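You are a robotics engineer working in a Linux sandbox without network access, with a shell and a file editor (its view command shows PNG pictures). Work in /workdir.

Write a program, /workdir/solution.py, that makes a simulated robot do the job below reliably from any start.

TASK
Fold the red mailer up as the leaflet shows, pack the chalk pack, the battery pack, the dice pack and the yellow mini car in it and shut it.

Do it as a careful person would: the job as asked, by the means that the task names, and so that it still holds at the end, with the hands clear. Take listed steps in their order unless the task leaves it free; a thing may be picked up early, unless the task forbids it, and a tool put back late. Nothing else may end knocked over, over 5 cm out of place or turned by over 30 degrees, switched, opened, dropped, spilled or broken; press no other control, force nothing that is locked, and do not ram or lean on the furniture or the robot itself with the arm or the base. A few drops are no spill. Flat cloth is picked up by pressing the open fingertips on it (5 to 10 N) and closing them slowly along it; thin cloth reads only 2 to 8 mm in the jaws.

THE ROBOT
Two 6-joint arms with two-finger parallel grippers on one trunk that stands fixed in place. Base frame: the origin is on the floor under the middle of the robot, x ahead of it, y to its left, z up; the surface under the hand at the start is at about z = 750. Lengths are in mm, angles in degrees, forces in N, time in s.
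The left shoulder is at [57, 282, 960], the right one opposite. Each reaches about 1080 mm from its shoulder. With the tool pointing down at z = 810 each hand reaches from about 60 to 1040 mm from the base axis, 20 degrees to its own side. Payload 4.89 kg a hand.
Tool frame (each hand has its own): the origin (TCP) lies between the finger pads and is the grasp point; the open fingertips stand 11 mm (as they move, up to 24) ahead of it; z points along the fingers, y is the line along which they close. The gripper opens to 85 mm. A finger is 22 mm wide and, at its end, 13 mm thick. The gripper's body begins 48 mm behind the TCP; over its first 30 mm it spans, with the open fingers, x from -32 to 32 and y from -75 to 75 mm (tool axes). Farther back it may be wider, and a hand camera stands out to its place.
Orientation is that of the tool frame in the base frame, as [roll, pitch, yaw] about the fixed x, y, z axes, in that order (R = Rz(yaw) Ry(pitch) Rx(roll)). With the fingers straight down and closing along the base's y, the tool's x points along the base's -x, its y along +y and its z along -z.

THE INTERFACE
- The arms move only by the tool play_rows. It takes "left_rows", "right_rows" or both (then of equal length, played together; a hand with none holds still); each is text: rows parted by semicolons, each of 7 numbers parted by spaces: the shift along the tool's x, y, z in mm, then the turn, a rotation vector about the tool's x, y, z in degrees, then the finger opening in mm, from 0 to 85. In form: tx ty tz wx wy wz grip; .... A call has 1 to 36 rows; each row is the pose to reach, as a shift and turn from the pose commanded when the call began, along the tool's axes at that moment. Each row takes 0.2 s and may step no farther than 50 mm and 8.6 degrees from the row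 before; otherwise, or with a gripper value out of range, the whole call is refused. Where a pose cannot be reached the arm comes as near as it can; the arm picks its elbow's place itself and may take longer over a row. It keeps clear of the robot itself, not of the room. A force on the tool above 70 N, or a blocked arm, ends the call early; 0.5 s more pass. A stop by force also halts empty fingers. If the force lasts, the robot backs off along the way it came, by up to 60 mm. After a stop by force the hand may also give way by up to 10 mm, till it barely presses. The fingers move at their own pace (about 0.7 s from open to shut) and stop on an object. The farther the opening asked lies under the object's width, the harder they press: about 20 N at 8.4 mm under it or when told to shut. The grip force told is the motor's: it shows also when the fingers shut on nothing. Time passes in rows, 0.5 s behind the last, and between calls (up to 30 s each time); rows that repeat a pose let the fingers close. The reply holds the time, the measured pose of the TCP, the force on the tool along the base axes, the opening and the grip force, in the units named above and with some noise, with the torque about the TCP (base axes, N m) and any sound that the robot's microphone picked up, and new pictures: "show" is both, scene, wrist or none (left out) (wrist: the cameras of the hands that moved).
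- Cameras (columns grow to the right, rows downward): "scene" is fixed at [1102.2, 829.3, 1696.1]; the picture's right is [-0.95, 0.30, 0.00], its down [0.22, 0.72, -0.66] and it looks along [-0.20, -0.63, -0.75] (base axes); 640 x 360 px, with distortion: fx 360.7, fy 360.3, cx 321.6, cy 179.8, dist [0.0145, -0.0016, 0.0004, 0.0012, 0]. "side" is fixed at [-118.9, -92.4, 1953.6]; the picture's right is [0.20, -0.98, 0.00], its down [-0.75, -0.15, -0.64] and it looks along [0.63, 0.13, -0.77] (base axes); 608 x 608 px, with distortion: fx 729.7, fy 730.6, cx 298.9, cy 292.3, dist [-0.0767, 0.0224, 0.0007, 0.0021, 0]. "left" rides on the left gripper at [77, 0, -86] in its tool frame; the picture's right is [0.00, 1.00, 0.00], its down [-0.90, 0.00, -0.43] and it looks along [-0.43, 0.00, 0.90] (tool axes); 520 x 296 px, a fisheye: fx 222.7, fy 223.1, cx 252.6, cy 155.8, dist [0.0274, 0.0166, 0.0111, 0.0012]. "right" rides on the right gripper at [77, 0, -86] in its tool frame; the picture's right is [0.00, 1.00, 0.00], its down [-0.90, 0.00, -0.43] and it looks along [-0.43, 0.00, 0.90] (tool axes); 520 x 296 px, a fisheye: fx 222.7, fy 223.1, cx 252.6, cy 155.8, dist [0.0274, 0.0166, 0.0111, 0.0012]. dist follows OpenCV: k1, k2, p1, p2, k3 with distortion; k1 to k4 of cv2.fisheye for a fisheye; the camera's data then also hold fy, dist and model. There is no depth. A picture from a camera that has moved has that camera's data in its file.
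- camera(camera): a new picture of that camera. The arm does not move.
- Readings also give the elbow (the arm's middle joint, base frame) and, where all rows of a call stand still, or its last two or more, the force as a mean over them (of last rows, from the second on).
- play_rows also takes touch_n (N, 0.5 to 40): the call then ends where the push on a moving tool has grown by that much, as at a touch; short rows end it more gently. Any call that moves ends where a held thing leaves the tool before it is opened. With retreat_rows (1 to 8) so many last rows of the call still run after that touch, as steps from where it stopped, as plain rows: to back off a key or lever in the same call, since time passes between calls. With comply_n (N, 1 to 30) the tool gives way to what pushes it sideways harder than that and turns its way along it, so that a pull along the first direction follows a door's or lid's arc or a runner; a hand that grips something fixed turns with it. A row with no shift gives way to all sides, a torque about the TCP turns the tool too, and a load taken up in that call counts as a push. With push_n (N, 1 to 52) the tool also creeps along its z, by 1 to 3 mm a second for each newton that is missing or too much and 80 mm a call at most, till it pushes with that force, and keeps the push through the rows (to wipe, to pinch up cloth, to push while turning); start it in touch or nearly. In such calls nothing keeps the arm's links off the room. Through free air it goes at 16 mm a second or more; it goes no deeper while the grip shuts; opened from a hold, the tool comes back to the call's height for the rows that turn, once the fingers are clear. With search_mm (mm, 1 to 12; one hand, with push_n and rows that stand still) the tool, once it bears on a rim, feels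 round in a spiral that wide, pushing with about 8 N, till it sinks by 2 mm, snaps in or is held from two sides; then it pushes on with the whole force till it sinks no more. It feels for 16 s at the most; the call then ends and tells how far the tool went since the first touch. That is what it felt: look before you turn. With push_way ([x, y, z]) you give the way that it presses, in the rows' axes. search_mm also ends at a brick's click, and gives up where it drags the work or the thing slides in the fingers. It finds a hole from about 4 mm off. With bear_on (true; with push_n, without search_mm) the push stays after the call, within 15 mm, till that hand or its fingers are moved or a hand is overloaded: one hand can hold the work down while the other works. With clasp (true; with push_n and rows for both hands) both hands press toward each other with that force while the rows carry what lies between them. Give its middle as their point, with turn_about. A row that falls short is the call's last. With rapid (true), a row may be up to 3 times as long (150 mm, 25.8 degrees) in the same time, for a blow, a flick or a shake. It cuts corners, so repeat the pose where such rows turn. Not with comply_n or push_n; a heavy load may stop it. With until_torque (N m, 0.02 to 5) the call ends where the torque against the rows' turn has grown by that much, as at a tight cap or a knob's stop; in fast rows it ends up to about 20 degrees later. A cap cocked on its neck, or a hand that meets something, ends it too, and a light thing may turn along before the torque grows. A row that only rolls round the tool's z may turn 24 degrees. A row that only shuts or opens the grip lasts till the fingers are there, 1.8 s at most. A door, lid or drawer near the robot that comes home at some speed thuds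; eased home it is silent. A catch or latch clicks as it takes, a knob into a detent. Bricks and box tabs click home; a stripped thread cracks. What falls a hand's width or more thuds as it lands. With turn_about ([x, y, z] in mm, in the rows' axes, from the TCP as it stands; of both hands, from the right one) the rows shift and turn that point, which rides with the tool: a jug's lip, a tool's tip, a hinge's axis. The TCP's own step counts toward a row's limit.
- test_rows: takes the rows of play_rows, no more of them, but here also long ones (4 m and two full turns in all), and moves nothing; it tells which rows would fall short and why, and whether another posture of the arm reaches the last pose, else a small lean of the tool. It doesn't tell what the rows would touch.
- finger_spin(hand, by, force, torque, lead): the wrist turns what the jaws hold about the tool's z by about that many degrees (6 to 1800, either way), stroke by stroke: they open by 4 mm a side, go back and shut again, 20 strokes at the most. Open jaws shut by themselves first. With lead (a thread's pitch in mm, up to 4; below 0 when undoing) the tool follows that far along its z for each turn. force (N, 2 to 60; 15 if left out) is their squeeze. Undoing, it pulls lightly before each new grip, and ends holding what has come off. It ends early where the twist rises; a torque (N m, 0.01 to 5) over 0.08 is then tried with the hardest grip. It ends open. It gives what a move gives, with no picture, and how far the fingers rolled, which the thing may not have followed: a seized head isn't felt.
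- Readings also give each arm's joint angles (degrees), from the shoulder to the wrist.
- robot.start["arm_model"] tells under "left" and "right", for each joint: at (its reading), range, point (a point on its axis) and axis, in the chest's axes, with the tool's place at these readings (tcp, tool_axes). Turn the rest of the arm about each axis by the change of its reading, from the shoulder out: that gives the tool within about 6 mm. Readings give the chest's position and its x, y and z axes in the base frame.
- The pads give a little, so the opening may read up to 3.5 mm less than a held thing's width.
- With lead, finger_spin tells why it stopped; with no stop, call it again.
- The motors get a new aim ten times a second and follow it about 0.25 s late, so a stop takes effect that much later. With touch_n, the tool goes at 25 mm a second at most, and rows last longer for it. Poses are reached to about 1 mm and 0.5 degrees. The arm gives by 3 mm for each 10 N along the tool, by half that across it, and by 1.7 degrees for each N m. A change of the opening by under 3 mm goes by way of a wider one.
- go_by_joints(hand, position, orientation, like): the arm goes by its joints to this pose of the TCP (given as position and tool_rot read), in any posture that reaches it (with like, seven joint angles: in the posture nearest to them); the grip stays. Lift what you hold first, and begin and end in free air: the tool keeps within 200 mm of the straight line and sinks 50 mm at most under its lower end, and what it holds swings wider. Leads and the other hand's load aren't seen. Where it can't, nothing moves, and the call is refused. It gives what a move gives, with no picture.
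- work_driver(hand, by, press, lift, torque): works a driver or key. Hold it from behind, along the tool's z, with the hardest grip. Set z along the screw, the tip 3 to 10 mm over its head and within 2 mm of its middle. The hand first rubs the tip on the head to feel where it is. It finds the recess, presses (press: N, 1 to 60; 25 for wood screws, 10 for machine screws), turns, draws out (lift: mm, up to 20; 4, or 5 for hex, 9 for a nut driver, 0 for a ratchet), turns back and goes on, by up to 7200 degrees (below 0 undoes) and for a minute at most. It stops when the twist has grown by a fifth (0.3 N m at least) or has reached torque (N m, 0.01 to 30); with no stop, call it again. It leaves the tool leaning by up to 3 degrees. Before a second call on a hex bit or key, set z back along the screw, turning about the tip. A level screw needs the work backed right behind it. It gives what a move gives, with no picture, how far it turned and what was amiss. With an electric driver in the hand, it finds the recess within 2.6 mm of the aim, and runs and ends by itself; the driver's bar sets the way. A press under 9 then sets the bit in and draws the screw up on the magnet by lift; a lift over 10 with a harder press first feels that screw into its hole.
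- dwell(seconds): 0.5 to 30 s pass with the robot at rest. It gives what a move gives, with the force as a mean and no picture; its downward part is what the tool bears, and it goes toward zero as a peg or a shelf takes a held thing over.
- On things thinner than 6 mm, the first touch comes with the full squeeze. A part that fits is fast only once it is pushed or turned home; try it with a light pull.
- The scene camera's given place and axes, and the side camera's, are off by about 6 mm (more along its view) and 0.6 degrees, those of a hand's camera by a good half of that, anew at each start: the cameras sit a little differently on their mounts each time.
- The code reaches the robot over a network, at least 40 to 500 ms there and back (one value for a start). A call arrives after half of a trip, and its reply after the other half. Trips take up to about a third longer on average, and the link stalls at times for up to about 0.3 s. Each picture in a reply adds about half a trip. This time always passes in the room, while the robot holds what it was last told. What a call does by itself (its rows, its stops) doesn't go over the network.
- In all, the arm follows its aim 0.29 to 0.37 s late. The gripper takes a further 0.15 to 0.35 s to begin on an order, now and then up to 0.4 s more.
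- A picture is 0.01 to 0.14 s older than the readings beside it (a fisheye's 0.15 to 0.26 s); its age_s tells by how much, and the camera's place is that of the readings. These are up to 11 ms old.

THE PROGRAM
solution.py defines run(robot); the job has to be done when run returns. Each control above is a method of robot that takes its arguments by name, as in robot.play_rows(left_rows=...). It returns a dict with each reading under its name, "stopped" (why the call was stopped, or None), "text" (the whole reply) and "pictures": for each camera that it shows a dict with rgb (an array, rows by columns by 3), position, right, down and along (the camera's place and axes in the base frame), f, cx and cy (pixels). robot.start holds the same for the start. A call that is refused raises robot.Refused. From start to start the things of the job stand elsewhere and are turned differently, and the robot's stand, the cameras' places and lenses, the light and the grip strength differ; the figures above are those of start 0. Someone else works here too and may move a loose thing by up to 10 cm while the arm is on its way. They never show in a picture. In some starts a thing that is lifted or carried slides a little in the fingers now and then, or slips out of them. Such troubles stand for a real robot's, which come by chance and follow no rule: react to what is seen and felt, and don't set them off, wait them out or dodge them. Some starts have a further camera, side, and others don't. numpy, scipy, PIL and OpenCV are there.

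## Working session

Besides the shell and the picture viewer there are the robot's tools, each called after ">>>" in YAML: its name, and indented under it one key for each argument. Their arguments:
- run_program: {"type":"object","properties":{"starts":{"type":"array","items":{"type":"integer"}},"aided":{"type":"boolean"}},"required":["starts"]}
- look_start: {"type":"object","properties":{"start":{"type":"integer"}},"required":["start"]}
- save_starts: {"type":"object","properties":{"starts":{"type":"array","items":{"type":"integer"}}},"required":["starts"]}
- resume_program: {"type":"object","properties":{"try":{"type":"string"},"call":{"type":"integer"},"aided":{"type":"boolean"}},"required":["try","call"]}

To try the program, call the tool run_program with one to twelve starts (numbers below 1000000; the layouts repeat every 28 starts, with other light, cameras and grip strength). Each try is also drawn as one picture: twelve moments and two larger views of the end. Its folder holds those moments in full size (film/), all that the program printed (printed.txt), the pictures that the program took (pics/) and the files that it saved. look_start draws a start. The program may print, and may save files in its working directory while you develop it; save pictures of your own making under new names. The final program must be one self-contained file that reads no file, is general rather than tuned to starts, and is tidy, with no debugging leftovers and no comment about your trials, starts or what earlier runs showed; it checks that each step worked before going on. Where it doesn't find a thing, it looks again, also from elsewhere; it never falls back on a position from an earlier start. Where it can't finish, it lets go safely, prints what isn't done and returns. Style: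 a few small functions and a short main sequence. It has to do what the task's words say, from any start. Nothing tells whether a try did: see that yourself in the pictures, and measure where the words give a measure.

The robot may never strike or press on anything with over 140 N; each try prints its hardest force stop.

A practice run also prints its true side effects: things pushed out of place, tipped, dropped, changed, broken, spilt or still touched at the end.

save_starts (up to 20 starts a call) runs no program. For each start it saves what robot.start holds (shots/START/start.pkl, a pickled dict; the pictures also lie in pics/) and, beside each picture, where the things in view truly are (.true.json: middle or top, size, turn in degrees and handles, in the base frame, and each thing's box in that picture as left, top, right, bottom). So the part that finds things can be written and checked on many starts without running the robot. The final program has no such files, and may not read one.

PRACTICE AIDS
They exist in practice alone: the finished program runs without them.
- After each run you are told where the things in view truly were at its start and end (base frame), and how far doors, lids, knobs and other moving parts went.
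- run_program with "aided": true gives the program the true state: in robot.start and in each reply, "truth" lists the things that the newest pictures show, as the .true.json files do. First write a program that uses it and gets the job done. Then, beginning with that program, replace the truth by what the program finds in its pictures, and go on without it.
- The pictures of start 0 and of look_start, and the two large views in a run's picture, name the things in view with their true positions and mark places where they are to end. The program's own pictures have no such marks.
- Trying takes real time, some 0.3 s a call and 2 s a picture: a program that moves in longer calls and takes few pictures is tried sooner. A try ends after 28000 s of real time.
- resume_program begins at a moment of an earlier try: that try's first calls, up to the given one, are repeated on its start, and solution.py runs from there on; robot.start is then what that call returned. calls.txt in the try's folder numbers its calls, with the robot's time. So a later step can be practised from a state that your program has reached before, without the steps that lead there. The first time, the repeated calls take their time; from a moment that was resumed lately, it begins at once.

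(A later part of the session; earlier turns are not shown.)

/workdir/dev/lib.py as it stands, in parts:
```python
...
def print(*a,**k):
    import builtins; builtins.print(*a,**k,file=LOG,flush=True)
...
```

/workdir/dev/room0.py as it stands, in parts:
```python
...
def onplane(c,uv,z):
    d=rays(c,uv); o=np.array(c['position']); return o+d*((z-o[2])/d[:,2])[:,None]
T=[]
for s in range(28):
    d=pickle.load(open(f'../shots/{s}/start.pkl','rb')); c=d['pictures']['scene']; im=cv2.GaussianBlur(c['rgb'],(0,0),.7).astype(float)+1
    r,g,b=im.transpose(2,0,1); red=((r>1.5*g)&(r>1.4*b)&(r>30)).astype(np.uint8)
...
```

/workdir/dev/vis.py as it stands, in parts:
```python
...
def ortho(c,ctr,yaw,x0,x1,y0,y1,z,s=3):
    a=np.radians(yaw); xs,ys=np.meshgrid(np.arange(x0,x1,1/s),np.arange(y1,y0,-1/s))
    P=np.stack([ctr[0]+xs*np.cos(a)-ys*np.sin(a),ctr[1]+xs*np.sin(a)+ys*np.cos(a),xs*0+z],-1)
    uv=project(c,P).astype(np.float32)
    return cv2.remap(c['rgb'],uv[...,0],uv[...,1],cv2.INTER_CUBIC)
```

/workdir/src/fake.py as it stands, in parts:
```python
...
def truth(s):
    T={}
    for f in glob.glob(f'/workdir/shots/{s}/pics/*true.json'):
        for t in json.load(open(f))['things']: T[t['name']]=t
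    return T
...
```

View /workdir/pics/s.png

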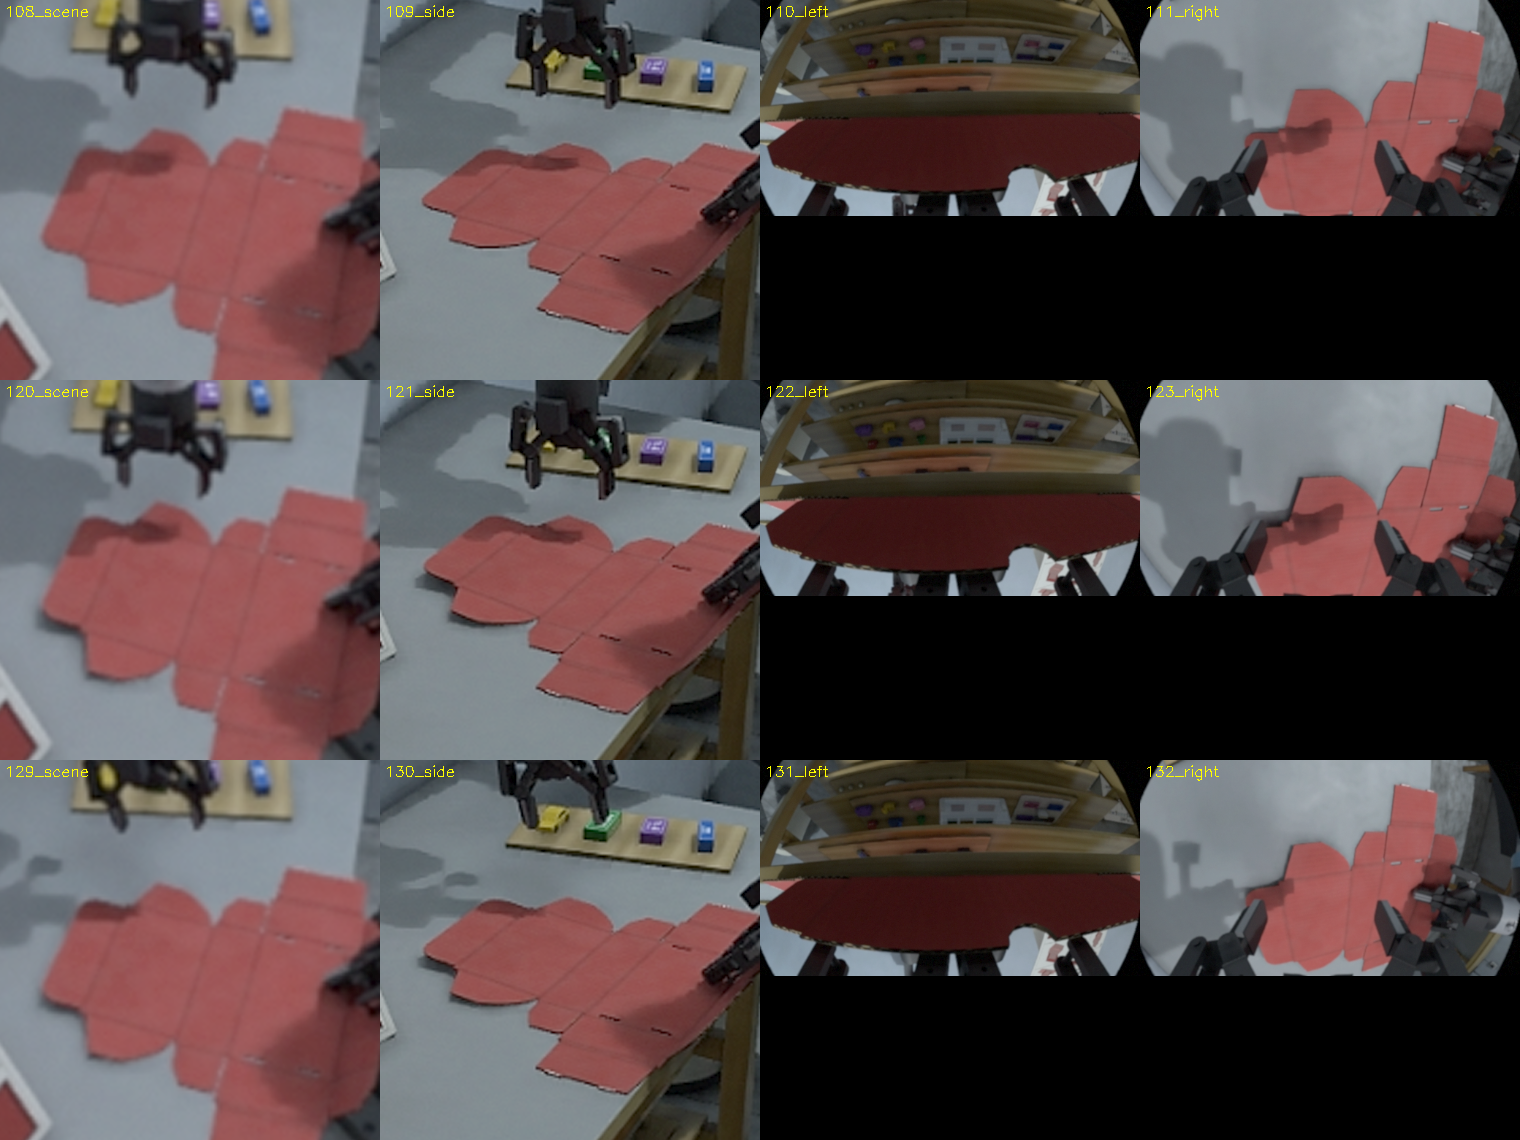

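```bash
cd /workdir; cat dev/vis.py dev/room0.py; python3 - <<'E'
import pickle,cv2,numpy as np
ims=[]
for s in (19,1,2,3,7,12,13,26):
    st=pickle.load(open(f'/workdir/shots/{s}/start.pkl','rb')); p=st['pictures']['scene']
    im=p['rgb'][...,::-1].copy(); cv2.putText(im,str(s),(5,20),0,.7,(0,255,255),2); ims.append(im)
    print(s,np.round(p['position']),np.round(p['along'],2),p['rgb'].shape,round(p['f']),list(st['pictures']))
cv2.imwrite('/workdir/pics/s.png',np.vstack([np.hstack(ims[i:i+2]) for i in range(0,8,2)]))
print({k:v for k,v in p.items() if k!='rgb'})
E
```

```text
import numpy as np, cv2
def project(c,P):
    P=np.asarray(P,float); d=P-np.asarray(c['position']); x=d@c['right']; y=d@c['down']; z=d@c['along']; k=c['dist']
    if c['model']=='fisheye':
        r=np.hypot(x,y)+1e-9; t=np.arctan2(r,z); s=t*(1+k[0]*t**2+k[1]*t**4+k[2]*t**6+k[3]*t**8)/r; u,v=x*s,y*s
    else:
        x=x/z;y=y/z; r2=x*x+y*y; s=1+k[0]*r2+k[1]*r2**2+k[4]*r2**3
        u=x*s+2*k[2]*x*y+k[3]*(r2+2*x*x); v=y*s+k[2]*(r2+2*y*y)+2*k[3]*x*y
    return np.stack([c['f']*u+c['cx'],c['fy']*v+c['cy']],-1)
def ortho(c,ctr,yaw,x0,x1,y0,y1,z,s=3):
    a=np.radians(yaw); xs,ys=np.meshgrid(np.arange(x0,x1,1/s),np.arange(y1,y0,-1/s))
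    P=np.stack([ctr[0]+xs*np.cos(a)-ys*np.sin(a),ctr[1]+xs*np.sin(a)+ys*np.cos(a),xs*0+z],-1)
    uv=project(c,P).astype(np.float32)
    return cv2.remap(c['rgb'],uv[...,0],uv[...,1],cv2.INTER_CUBIC)
import pickle,json,glob,numpy as np,cv2
from vis import *
def rays(c,uv):
    p=((np.asarray(uv,float)-[c['cx'],c['cy']])/[c['f'],c['fy']]).reshape(-1,1,2); k=np.array(c['dist'],float)
    q=(cv2.fisheye.undistortPoints(p,np.eye(3),k) if c['model']=='fisheye' else cv2.undistortPoints(p,np.eye(3),k))[:,0]
    return np.c_[q,np.ones(len(q))]@np.array([c['right'],c['down'],c['along']])
def onplane(c,uv,z):
    d=rays(c,uv); o=np.array(c['position']); return o+d*((z-o[2])/d[:,2])[:,None]
T=[]
for s in range(28):
    d=pickle.load(open(f'../shots/{s}/start.pkl','rb')); c=d['pictures']['scene']; im=cv2.GaussianBlur(c['rgb'],(0,0),.7).astype(float)+1
    r,g,b=im.transpose(2,0,1); red=((r>1.5*g)&(r>1.4*b)&(r>30)).astype(np.uint8)
    n,lab,stt,cen=cv2.connectedComponentsWithStats(red); k=1+np.argmax(stt[1:,4]); m=(lab==k).astype(np.uint8)
    ring=(cv2.dilate(m,np.ones((13,13)))>0)&(cv2.dilate(m,np.ones((7,7)))==0); tab=np.median(im[ring],0)
    rel=im/tab; paper=((rel[...,0]>1.15)&(rel[...,0]/rel[...,2]>1.06)&(abs(rel[...,0]/rel[...,1]-1.05)<.12)).astype(np.uint8)
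    cnt,_=cv2.findContours(paper,cv2.RETR_EXTERNAL,cv2.CHAIN_APPROX_NONE); fill=np.zeros_like(paper); cv2.drawContours(fill,cnt,-1,1,-1)
    fill=cv2.morphologyEx(fill,cv2.MORPH_OPEN,cv2.getStructuringElement(2,(5,5)))
    n2,l2=cv2.connectedComponents(fill); votes=np.bincount([l2[int(y),int(x)] for (x,y),a in zip(cen[1:],stt[1:,4]) if a>15],minlength=n2); k2=1+np.argmax(votes[1:])
    hull=cv2.convexHull(np.argwhere(l2==k2)[:,::-1].astype(np.float32)); quad=cv2.approxPolyN(hull,4)[0] if hasattr(cv2,'approxPolyN') else None
    D=rays(c,quad); o=np.array(c['position']); G=onplane(c,quad,750); best=None
    for i in range(4):
        a,bb=G[i],G[(i+1)%4]; e=(bb-a)/np.linalg.norm(bb-a)
        cc=o+D[(i+2)%4]*((bb-o)@e/(D[(i+2)%4]@e)); dd=o+D[(i+3)%4]*((a-o)@e/(D[(i+3)%4]@e))
        err=np.linalg.norm((cc-bb)-(dd-a))+1e4*(min(cc[2],dd[2])<800)
        if best is None or err<best[0]: best=(err,a,bb,(cc-bb+dd-a)/2)
    err,a,bb,up=best; e=(bb-a)/np.linalg.norm(bb-a); nrm=np.array([-e[1],e[0],0]); 
    if nrm@(a-o)<0: nrm=-nrm; a,bb=bb,a; e=-e
    print(s,'err %.0f'%err,'right end',bb[:2].round(),'len %.0f'%np.linalg.norm(bb-a),'dir %.1f'%np.degrees(np.arctan2(e[1],e[0])),'up',round(up@nrm),round(up[2]),votes[k2],tab.round())
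    O=ortho(c,bb,np.degrees(np.arctan2(e[1],e[0])),-600,1100,-500,400,750,.2); O=np.clip(O*(120/tab),0,255).astype(np.uint8); cv2.putText(O,str(s),(3,15),0,.5,(255,255,0)); O[80,::4]=255; O[::4,120]=255; T.append(O)
T+=[T[0]*0]*2
cv2.imwrite('../pics/s.png',np.vstack([np.hstack(T[i*5:i*5+5]) for i in range(6)])[...,::-1]); print(cv2.__version__)
19 [1175.  729. 1592.] [-0.34 -0.58 -0.74] (360, 640, 3) 316 ['scene', 'right', 'left', 'side']
1 [ 969.  972. 1545.] [-0.15 -0.78 -0.6 ] (360, 640, 3) 416 ['scene', 'right', 'left', 'side']
2 [-369. 1550. 1622.] [ 0.6  -0.62 -0.5 ] (360, 640, 3) 479 ['scene', 'right', 'left', 'side']
3 [ 814.  982. 1390.] [ 0.07 -0.87 -0.49] (360, 640, 3) 479 ['scene', 'right', 'left', 'side']
7 [1006. 1254. 1867.] [-0.09 -0.73 -0.67] (360, 640, 3) 479 ['scene', 'right', 'left', 'side']
12 [-222. 1127. 1524.] [ 0.66 -0.43 -0.62] (360, 640, 3) 438 ['scene', 'right', 'left', 'side']
13 [ 944.  941. 1642.] [ 0.03 -0.71 -0.71] (360, 640, 3) 443 ['scene', 'right', 'left', 'side']
26 [ 793. 1102. 1449.] [ 0.1  -0.84 -0.53] (360, 640, 3) 479 ['scene', 'right', 'left', 'side']
{'position': array([ 793.3, 1101.7, 1449.4]), 'right': array([-0.993 , -0.1184,  0.    ]), 'down': array([-0.0632,  0.53  , -0.8457]), 'along': array([ 0.1002, -0.8397, -0.5337]), 'f': 478.9, 'cx': 321.6, 'cy': 179.8, 'fy': 478.4, 'dist': array([ 0.0145, -0.0016,  0.0004,  0.0012,  0.    ]), 'model': 'radial', 'age_s': 0.026}
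```

View /workdir/pics/s.png

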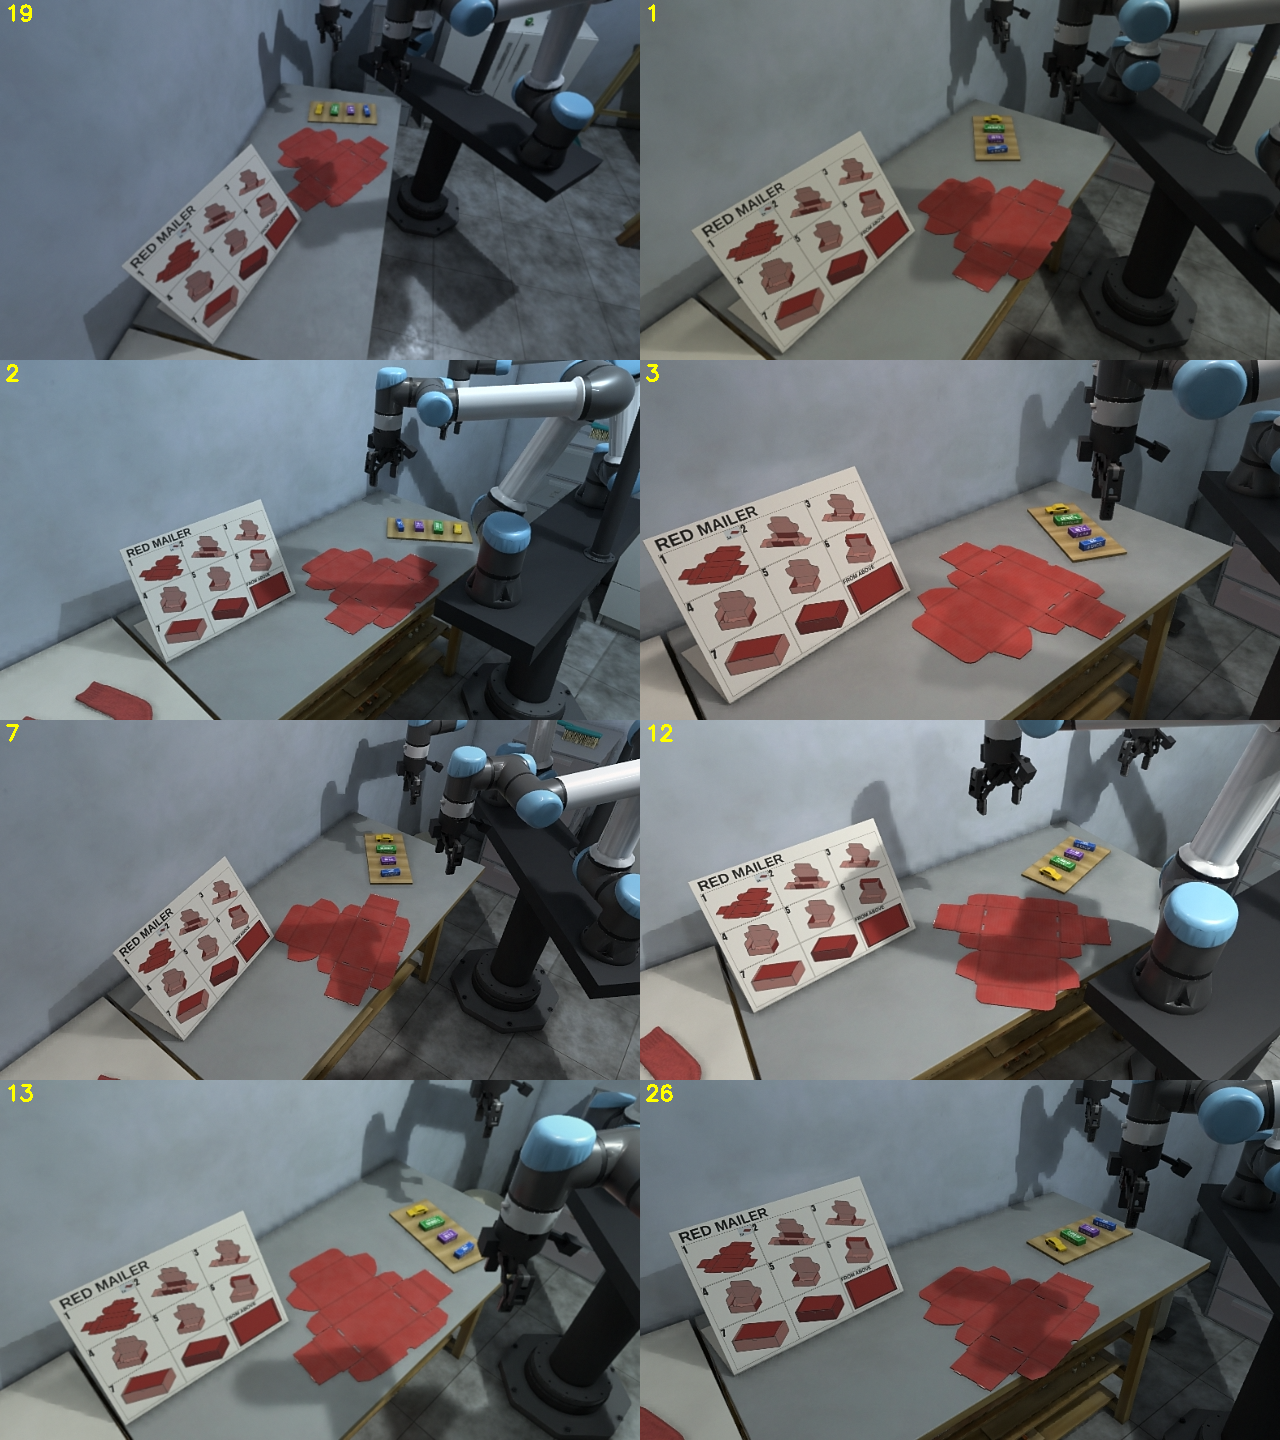

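```bash
cd /workdir/dev; cat > st1.py <<'E'
import pickle,cv2,numpy as np,json,glob
from vis import *
import sys; sys.path.insert(0,'../src'); from fake import truth
T=[]
for s in range(28):
    d=pickle.load(open(f'../shots/{s}/start.pkl','rb')); c=d['pictures']['scene']; t=truth(s)
    B=s in(2,11,12,14)
    O=ortho(c,(0,0),-90 if B else -135,*((-1200,300,50,900) if B else (-1200,300,100,950)),750,.2)
    im=c['rgb'].reshape(-1,3).astype(float)+1; sat=im.max(1)/im.min(1); w=np.median(im[(sat<1.5)&(im.sum(1)>np.percentile(im.sum(1),40))],0)
    O=np.clip(O*(140/w),0,255).astype(np.uint8); cv2.putText(O,str(s),(3,15),0,.5,(255,255,0)); 
    for y in (200,800): O[int(((900 if B else 950)-y)*.2),::6]=(255,255,0)
    T.append(O)
T+=[T[0]*0]*2
cv2.imwrite('../pics/s.png',np.vstack([np.hstack(T[i*5:i*5+5]) for i in range(6)])[...,::-1])
E
python3 st1.py
```

```text
(no output)
```

View /workdir/pics/s.png

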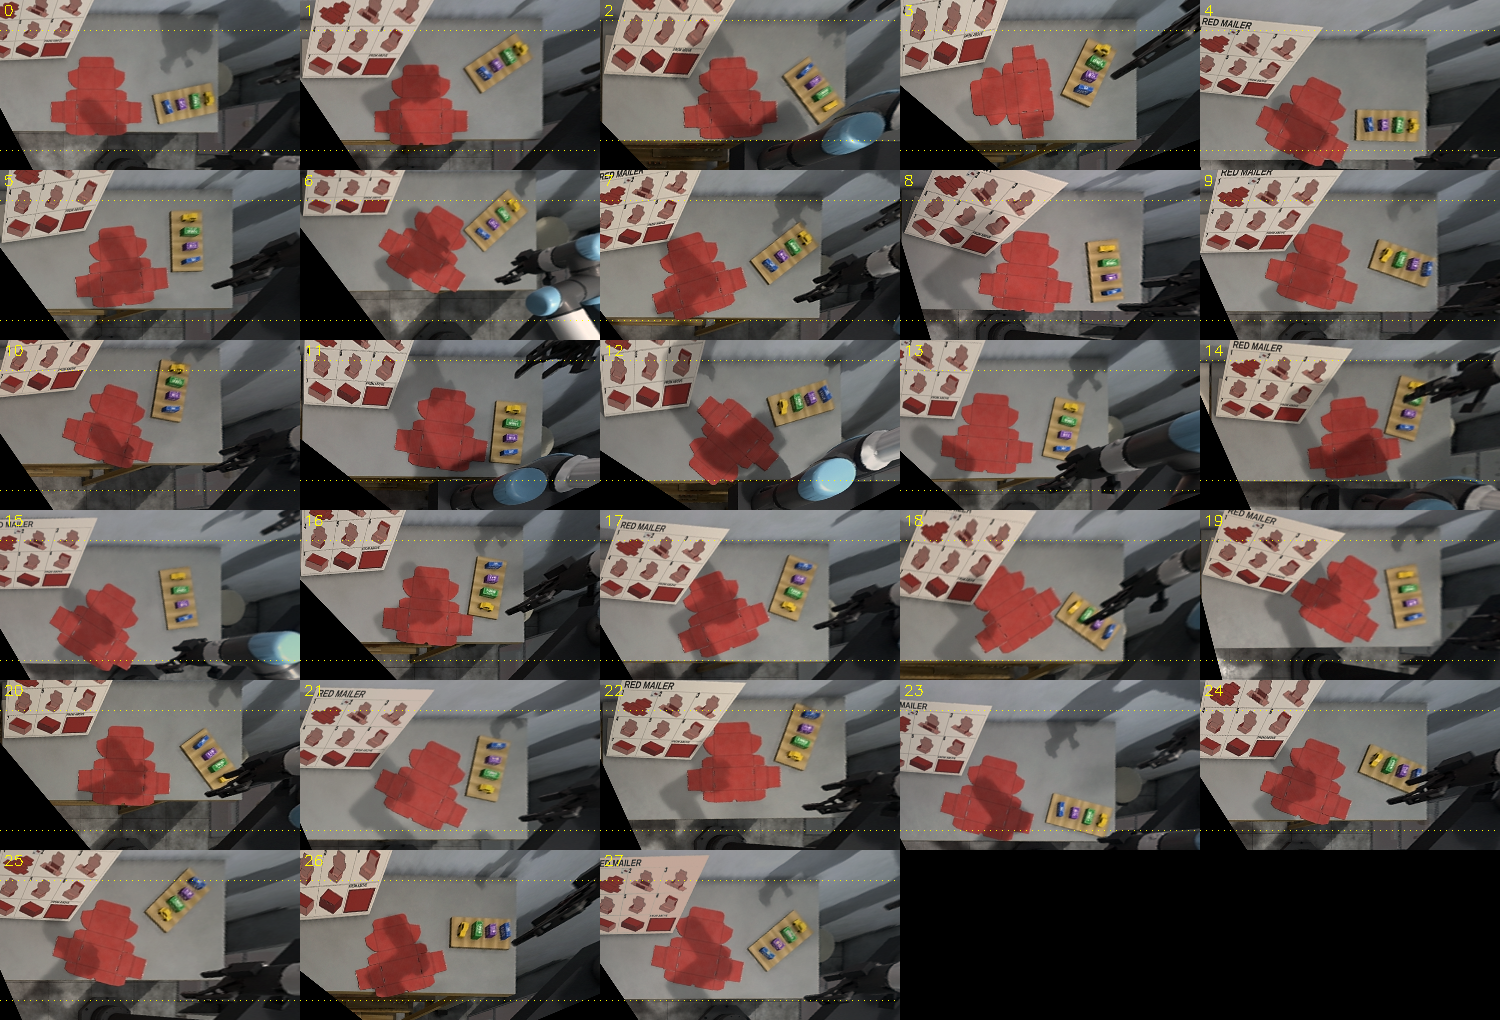

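>>> save_starts:
  starts: [28,29,30,31,34,35,36,37,39,40,41,42,45,46,47,51,53,54,55,75]

```text
shots/28: start.pkl, pics/000_scene.true.json, pics/000_right.true.json, pics/000_left.true.json, pics/000_side.true.json
shots/29: start.pkl, pics/000_scene.true.json, pics/000_right.true.json, pics/000_left.true.json, pics/000_side.true.json
shots/30: start.pkl, pics/000_scene.true.json, pics/000_right.true.json, pics/000_left.true.json, pics/000_side.true.json
shots/31: start.pkl, pics/000_scene.true.json, pics/000_right.true.json, pics/000_left.true.json, pics/000_side.true.json
shots/34: start.pkl, pics/000_scene.true.json, pics/000_right.true.json, pics/000_left.true.json, pics/000_side.true.json
shots/35: start.pkl, pics/000_scene.true.json, pics/000_right.true.json, pics/000_left.true.json, pics/000_side.true.json
shots/36: start.pkl, pics/000_scene.true.json, pics/000_right.true.json, pics/000_left.true.json, pics/000_side.true.json
shots/37: start.pkl, pics/000_scene.true.json, pics/000_right.true.json, pics/000_left.true.json, pics/000_side.true.json
shots/39: start.pkl, pics/000_scene.true.json, pics/000_right.true.json, pics/000_left.true.json, pics/000_side.true.json
shots/40: start.pkl, pics/000_scene.true.json, pics/000_right.true.json, pics/000_left.true.json, pics/000_side.true.json
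shots/41: start.pkl, pics/000_scene.true.json, pics/000_right.true.json, pics/000_left.true.json, pics/000_side.true.json
shots/42: start.pkl, pics/000_scene.true.json, pics/000_right.true.json, pics/000_left.true.json, pics/000_side.true.json
shots/45: start.pkl, pics/000_scene.true.json, pics/000_right.true.json, pics/000_left.true.json, pics/000_side.true.json
shots/46: start.pkl, pics/000_scene.true.json, pics/000_right.true.json, pics/000_left.true.json, pics/000_side.true.json
shots/47: start.pkl, pics/000_scene.true.json, pics/000_right.true.json, pics/000_left.true.json, pics/000_side.true.json
shots/51: start.pkl, pics/000_scene.true.json, pics/000_right.true.json, pics/000_left.true.json, pics/000_side.true.json
shots/53: start.pkl, pics/000_scene.true.json, pics/000_right.true.json, pics/000_left.true.json, pics/000_side.true.json
shots/54: start.pkl, pics/000_scene.true.json, pics/000_right.true.json, pics/000_left.true.json, pics/000_side.true.json
shots/55: start.pkl, pics/000_scene.true.json, pics/000_right.true.json, pics/000_left.true.json, pics/000_side.true.json
shots/75: start.pkl, pics/000_scene.true.json, pics/000_right.true.json, pics/000_left.true.json, pics/000_side.true.json
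```

```bash
cd /workdir; python3 - <<'E'
import json,pickle
t=json.load(open('shots/19/pics/000_scene.true.json'))
for x in t['things'][:9]: print(x)
R=pickle.load(open('runs/043_start19/looks.pkl','rb')); print(len(R),R[0].keys(),R[5]['shots'],R[5]['by'])
print(json.load(open('runs/043_start19/pics/003_left.json')))
E
ls runs/043_start19/pics | grep png | head -40 | tr '\n' ' '
```

```text
{'name': 'red mailer', 'centre': [685.0, 70.0, 751.0], 'size': [206.0, 113.0, 3.0], 'yaw': -166.0, 'tilt': 0, 'foot_top_z': [750.0, 753.0], 'box': [311, 149, 370, 193]}
{'name': 'chalk pack', 'centre': [514.0, -242.0, 767.0], 'size': [74.0, 33.0, 17.0], 'yaw': 52.0, 'tilt': 0, 'foot_top_z': [759.0, 776.0], 'box': [331, 104, 339, 117]}
{'name': 'red mailer inside', 'top': [686.0, 66.0, 753.0], 'size': [162.0, 86.0], 'yaw': -166.0}
{'name': 'battery pack', 'centre': [456.0, -202.0, 767.0], 'size': [54.0, 31.0, 17.0], 'yaw': 58.0, 'tilt': 0, 'foot_top_z': [759.0, 776.0], 'box': [347, 105, 355, 116]}
{'name': 'dice pack', 'centre': [399.0, -161.0, 768.0], 'size': [68.0, 20.0, 19.0], 'yaw': 64.0, 'tilt': 0, 'foot_top_z': [759.0, 778.0], 'box': [363, 105, 370, 117]}
{'name': 'yellow mini car', 'centre': [571.0, -282.0, 769.0], 'size': [68.0, 29.0, 21.0], 'yaw': 49.0, 'tilt': 0, 'foot_top_z': [759.0, 780.0], 'box': [315, 104, 323, 115]}
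{'name': 'goods board', 'centre': [485.0, -222.0, 754.0], 'size': [150.0, 300.0, 9.0], 'yaw': 55.0, 'tilt': 0, 'foot_top_z': [750.0, 759.0], 'box': [308, 101, 378, 125]}
{'name': 'red mailer right front ear', 'centre': [544.0, 123.0, 751.0], 'handles': [[526.0, 115.0, 751.0]], 'moves': 'turns', 'axis': [-0.24, 0.97, 0.0], 'pivot': [568.0, 131.0, 751.0], 'now': -0.0, 'shut_open': [90.0, 0.0], 'box': [371, 158, 387, 171]}
{'name': 'red mailer right outer wall', 'centre': [556.0, 39.0, 751.0], 'moves': 'turns', 'axis': [-0.24, 0.97, 0.0], 'pivot': [585.0, 46.0, 751.0], 'now': -0.0, 'shut_open': [90.0, 0.0], 'box': [349, 143, 381, 164]}
73 dict_keys(['shots', 'by', 'aims', 'truth']) {'scene': 31, 'side': 32, 'left': 33, 'right': 34} run/<module>
{'position': [475.9, 95.4, 1167.0], 'right': [0.0002, 1.0, 0.0003], 'down': [0.9032, -0.0003, 0.4291], 'along': [0.4291, 0.0002, -0.9032], 'f': 222.7, 'cx': 252.6, 'cy': 155.8, 'fy': 223.1, 'dist': [0.0274, 0.0166, 0.0111, 0.0012], 'model': 'fisheye', 'age_s': 0.201}
000_left.png 000_right.png 000_scene.png 000_side.png 001_scene.png 002_side.png 003_left.png 004_right.png 008_scene.png 009_side.png 010_left.png 011_right.png 013_scene.png 014_side.png 015_left.png 016_right.png 020_scene.png 021_side.png 022_left.png 023_right.png 028_scene.png 029_side.png 030_left.png 031_right.png 035_scene.png 036_side.png 037_left.png 038_right.png 042_scene.png 043_side.png 044_left.png 045_right.png 050_scene.png 051_side.png 052_left.png 053_right.png 065_scene.png 066_side.png 067_left.png 068_right.png 
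```

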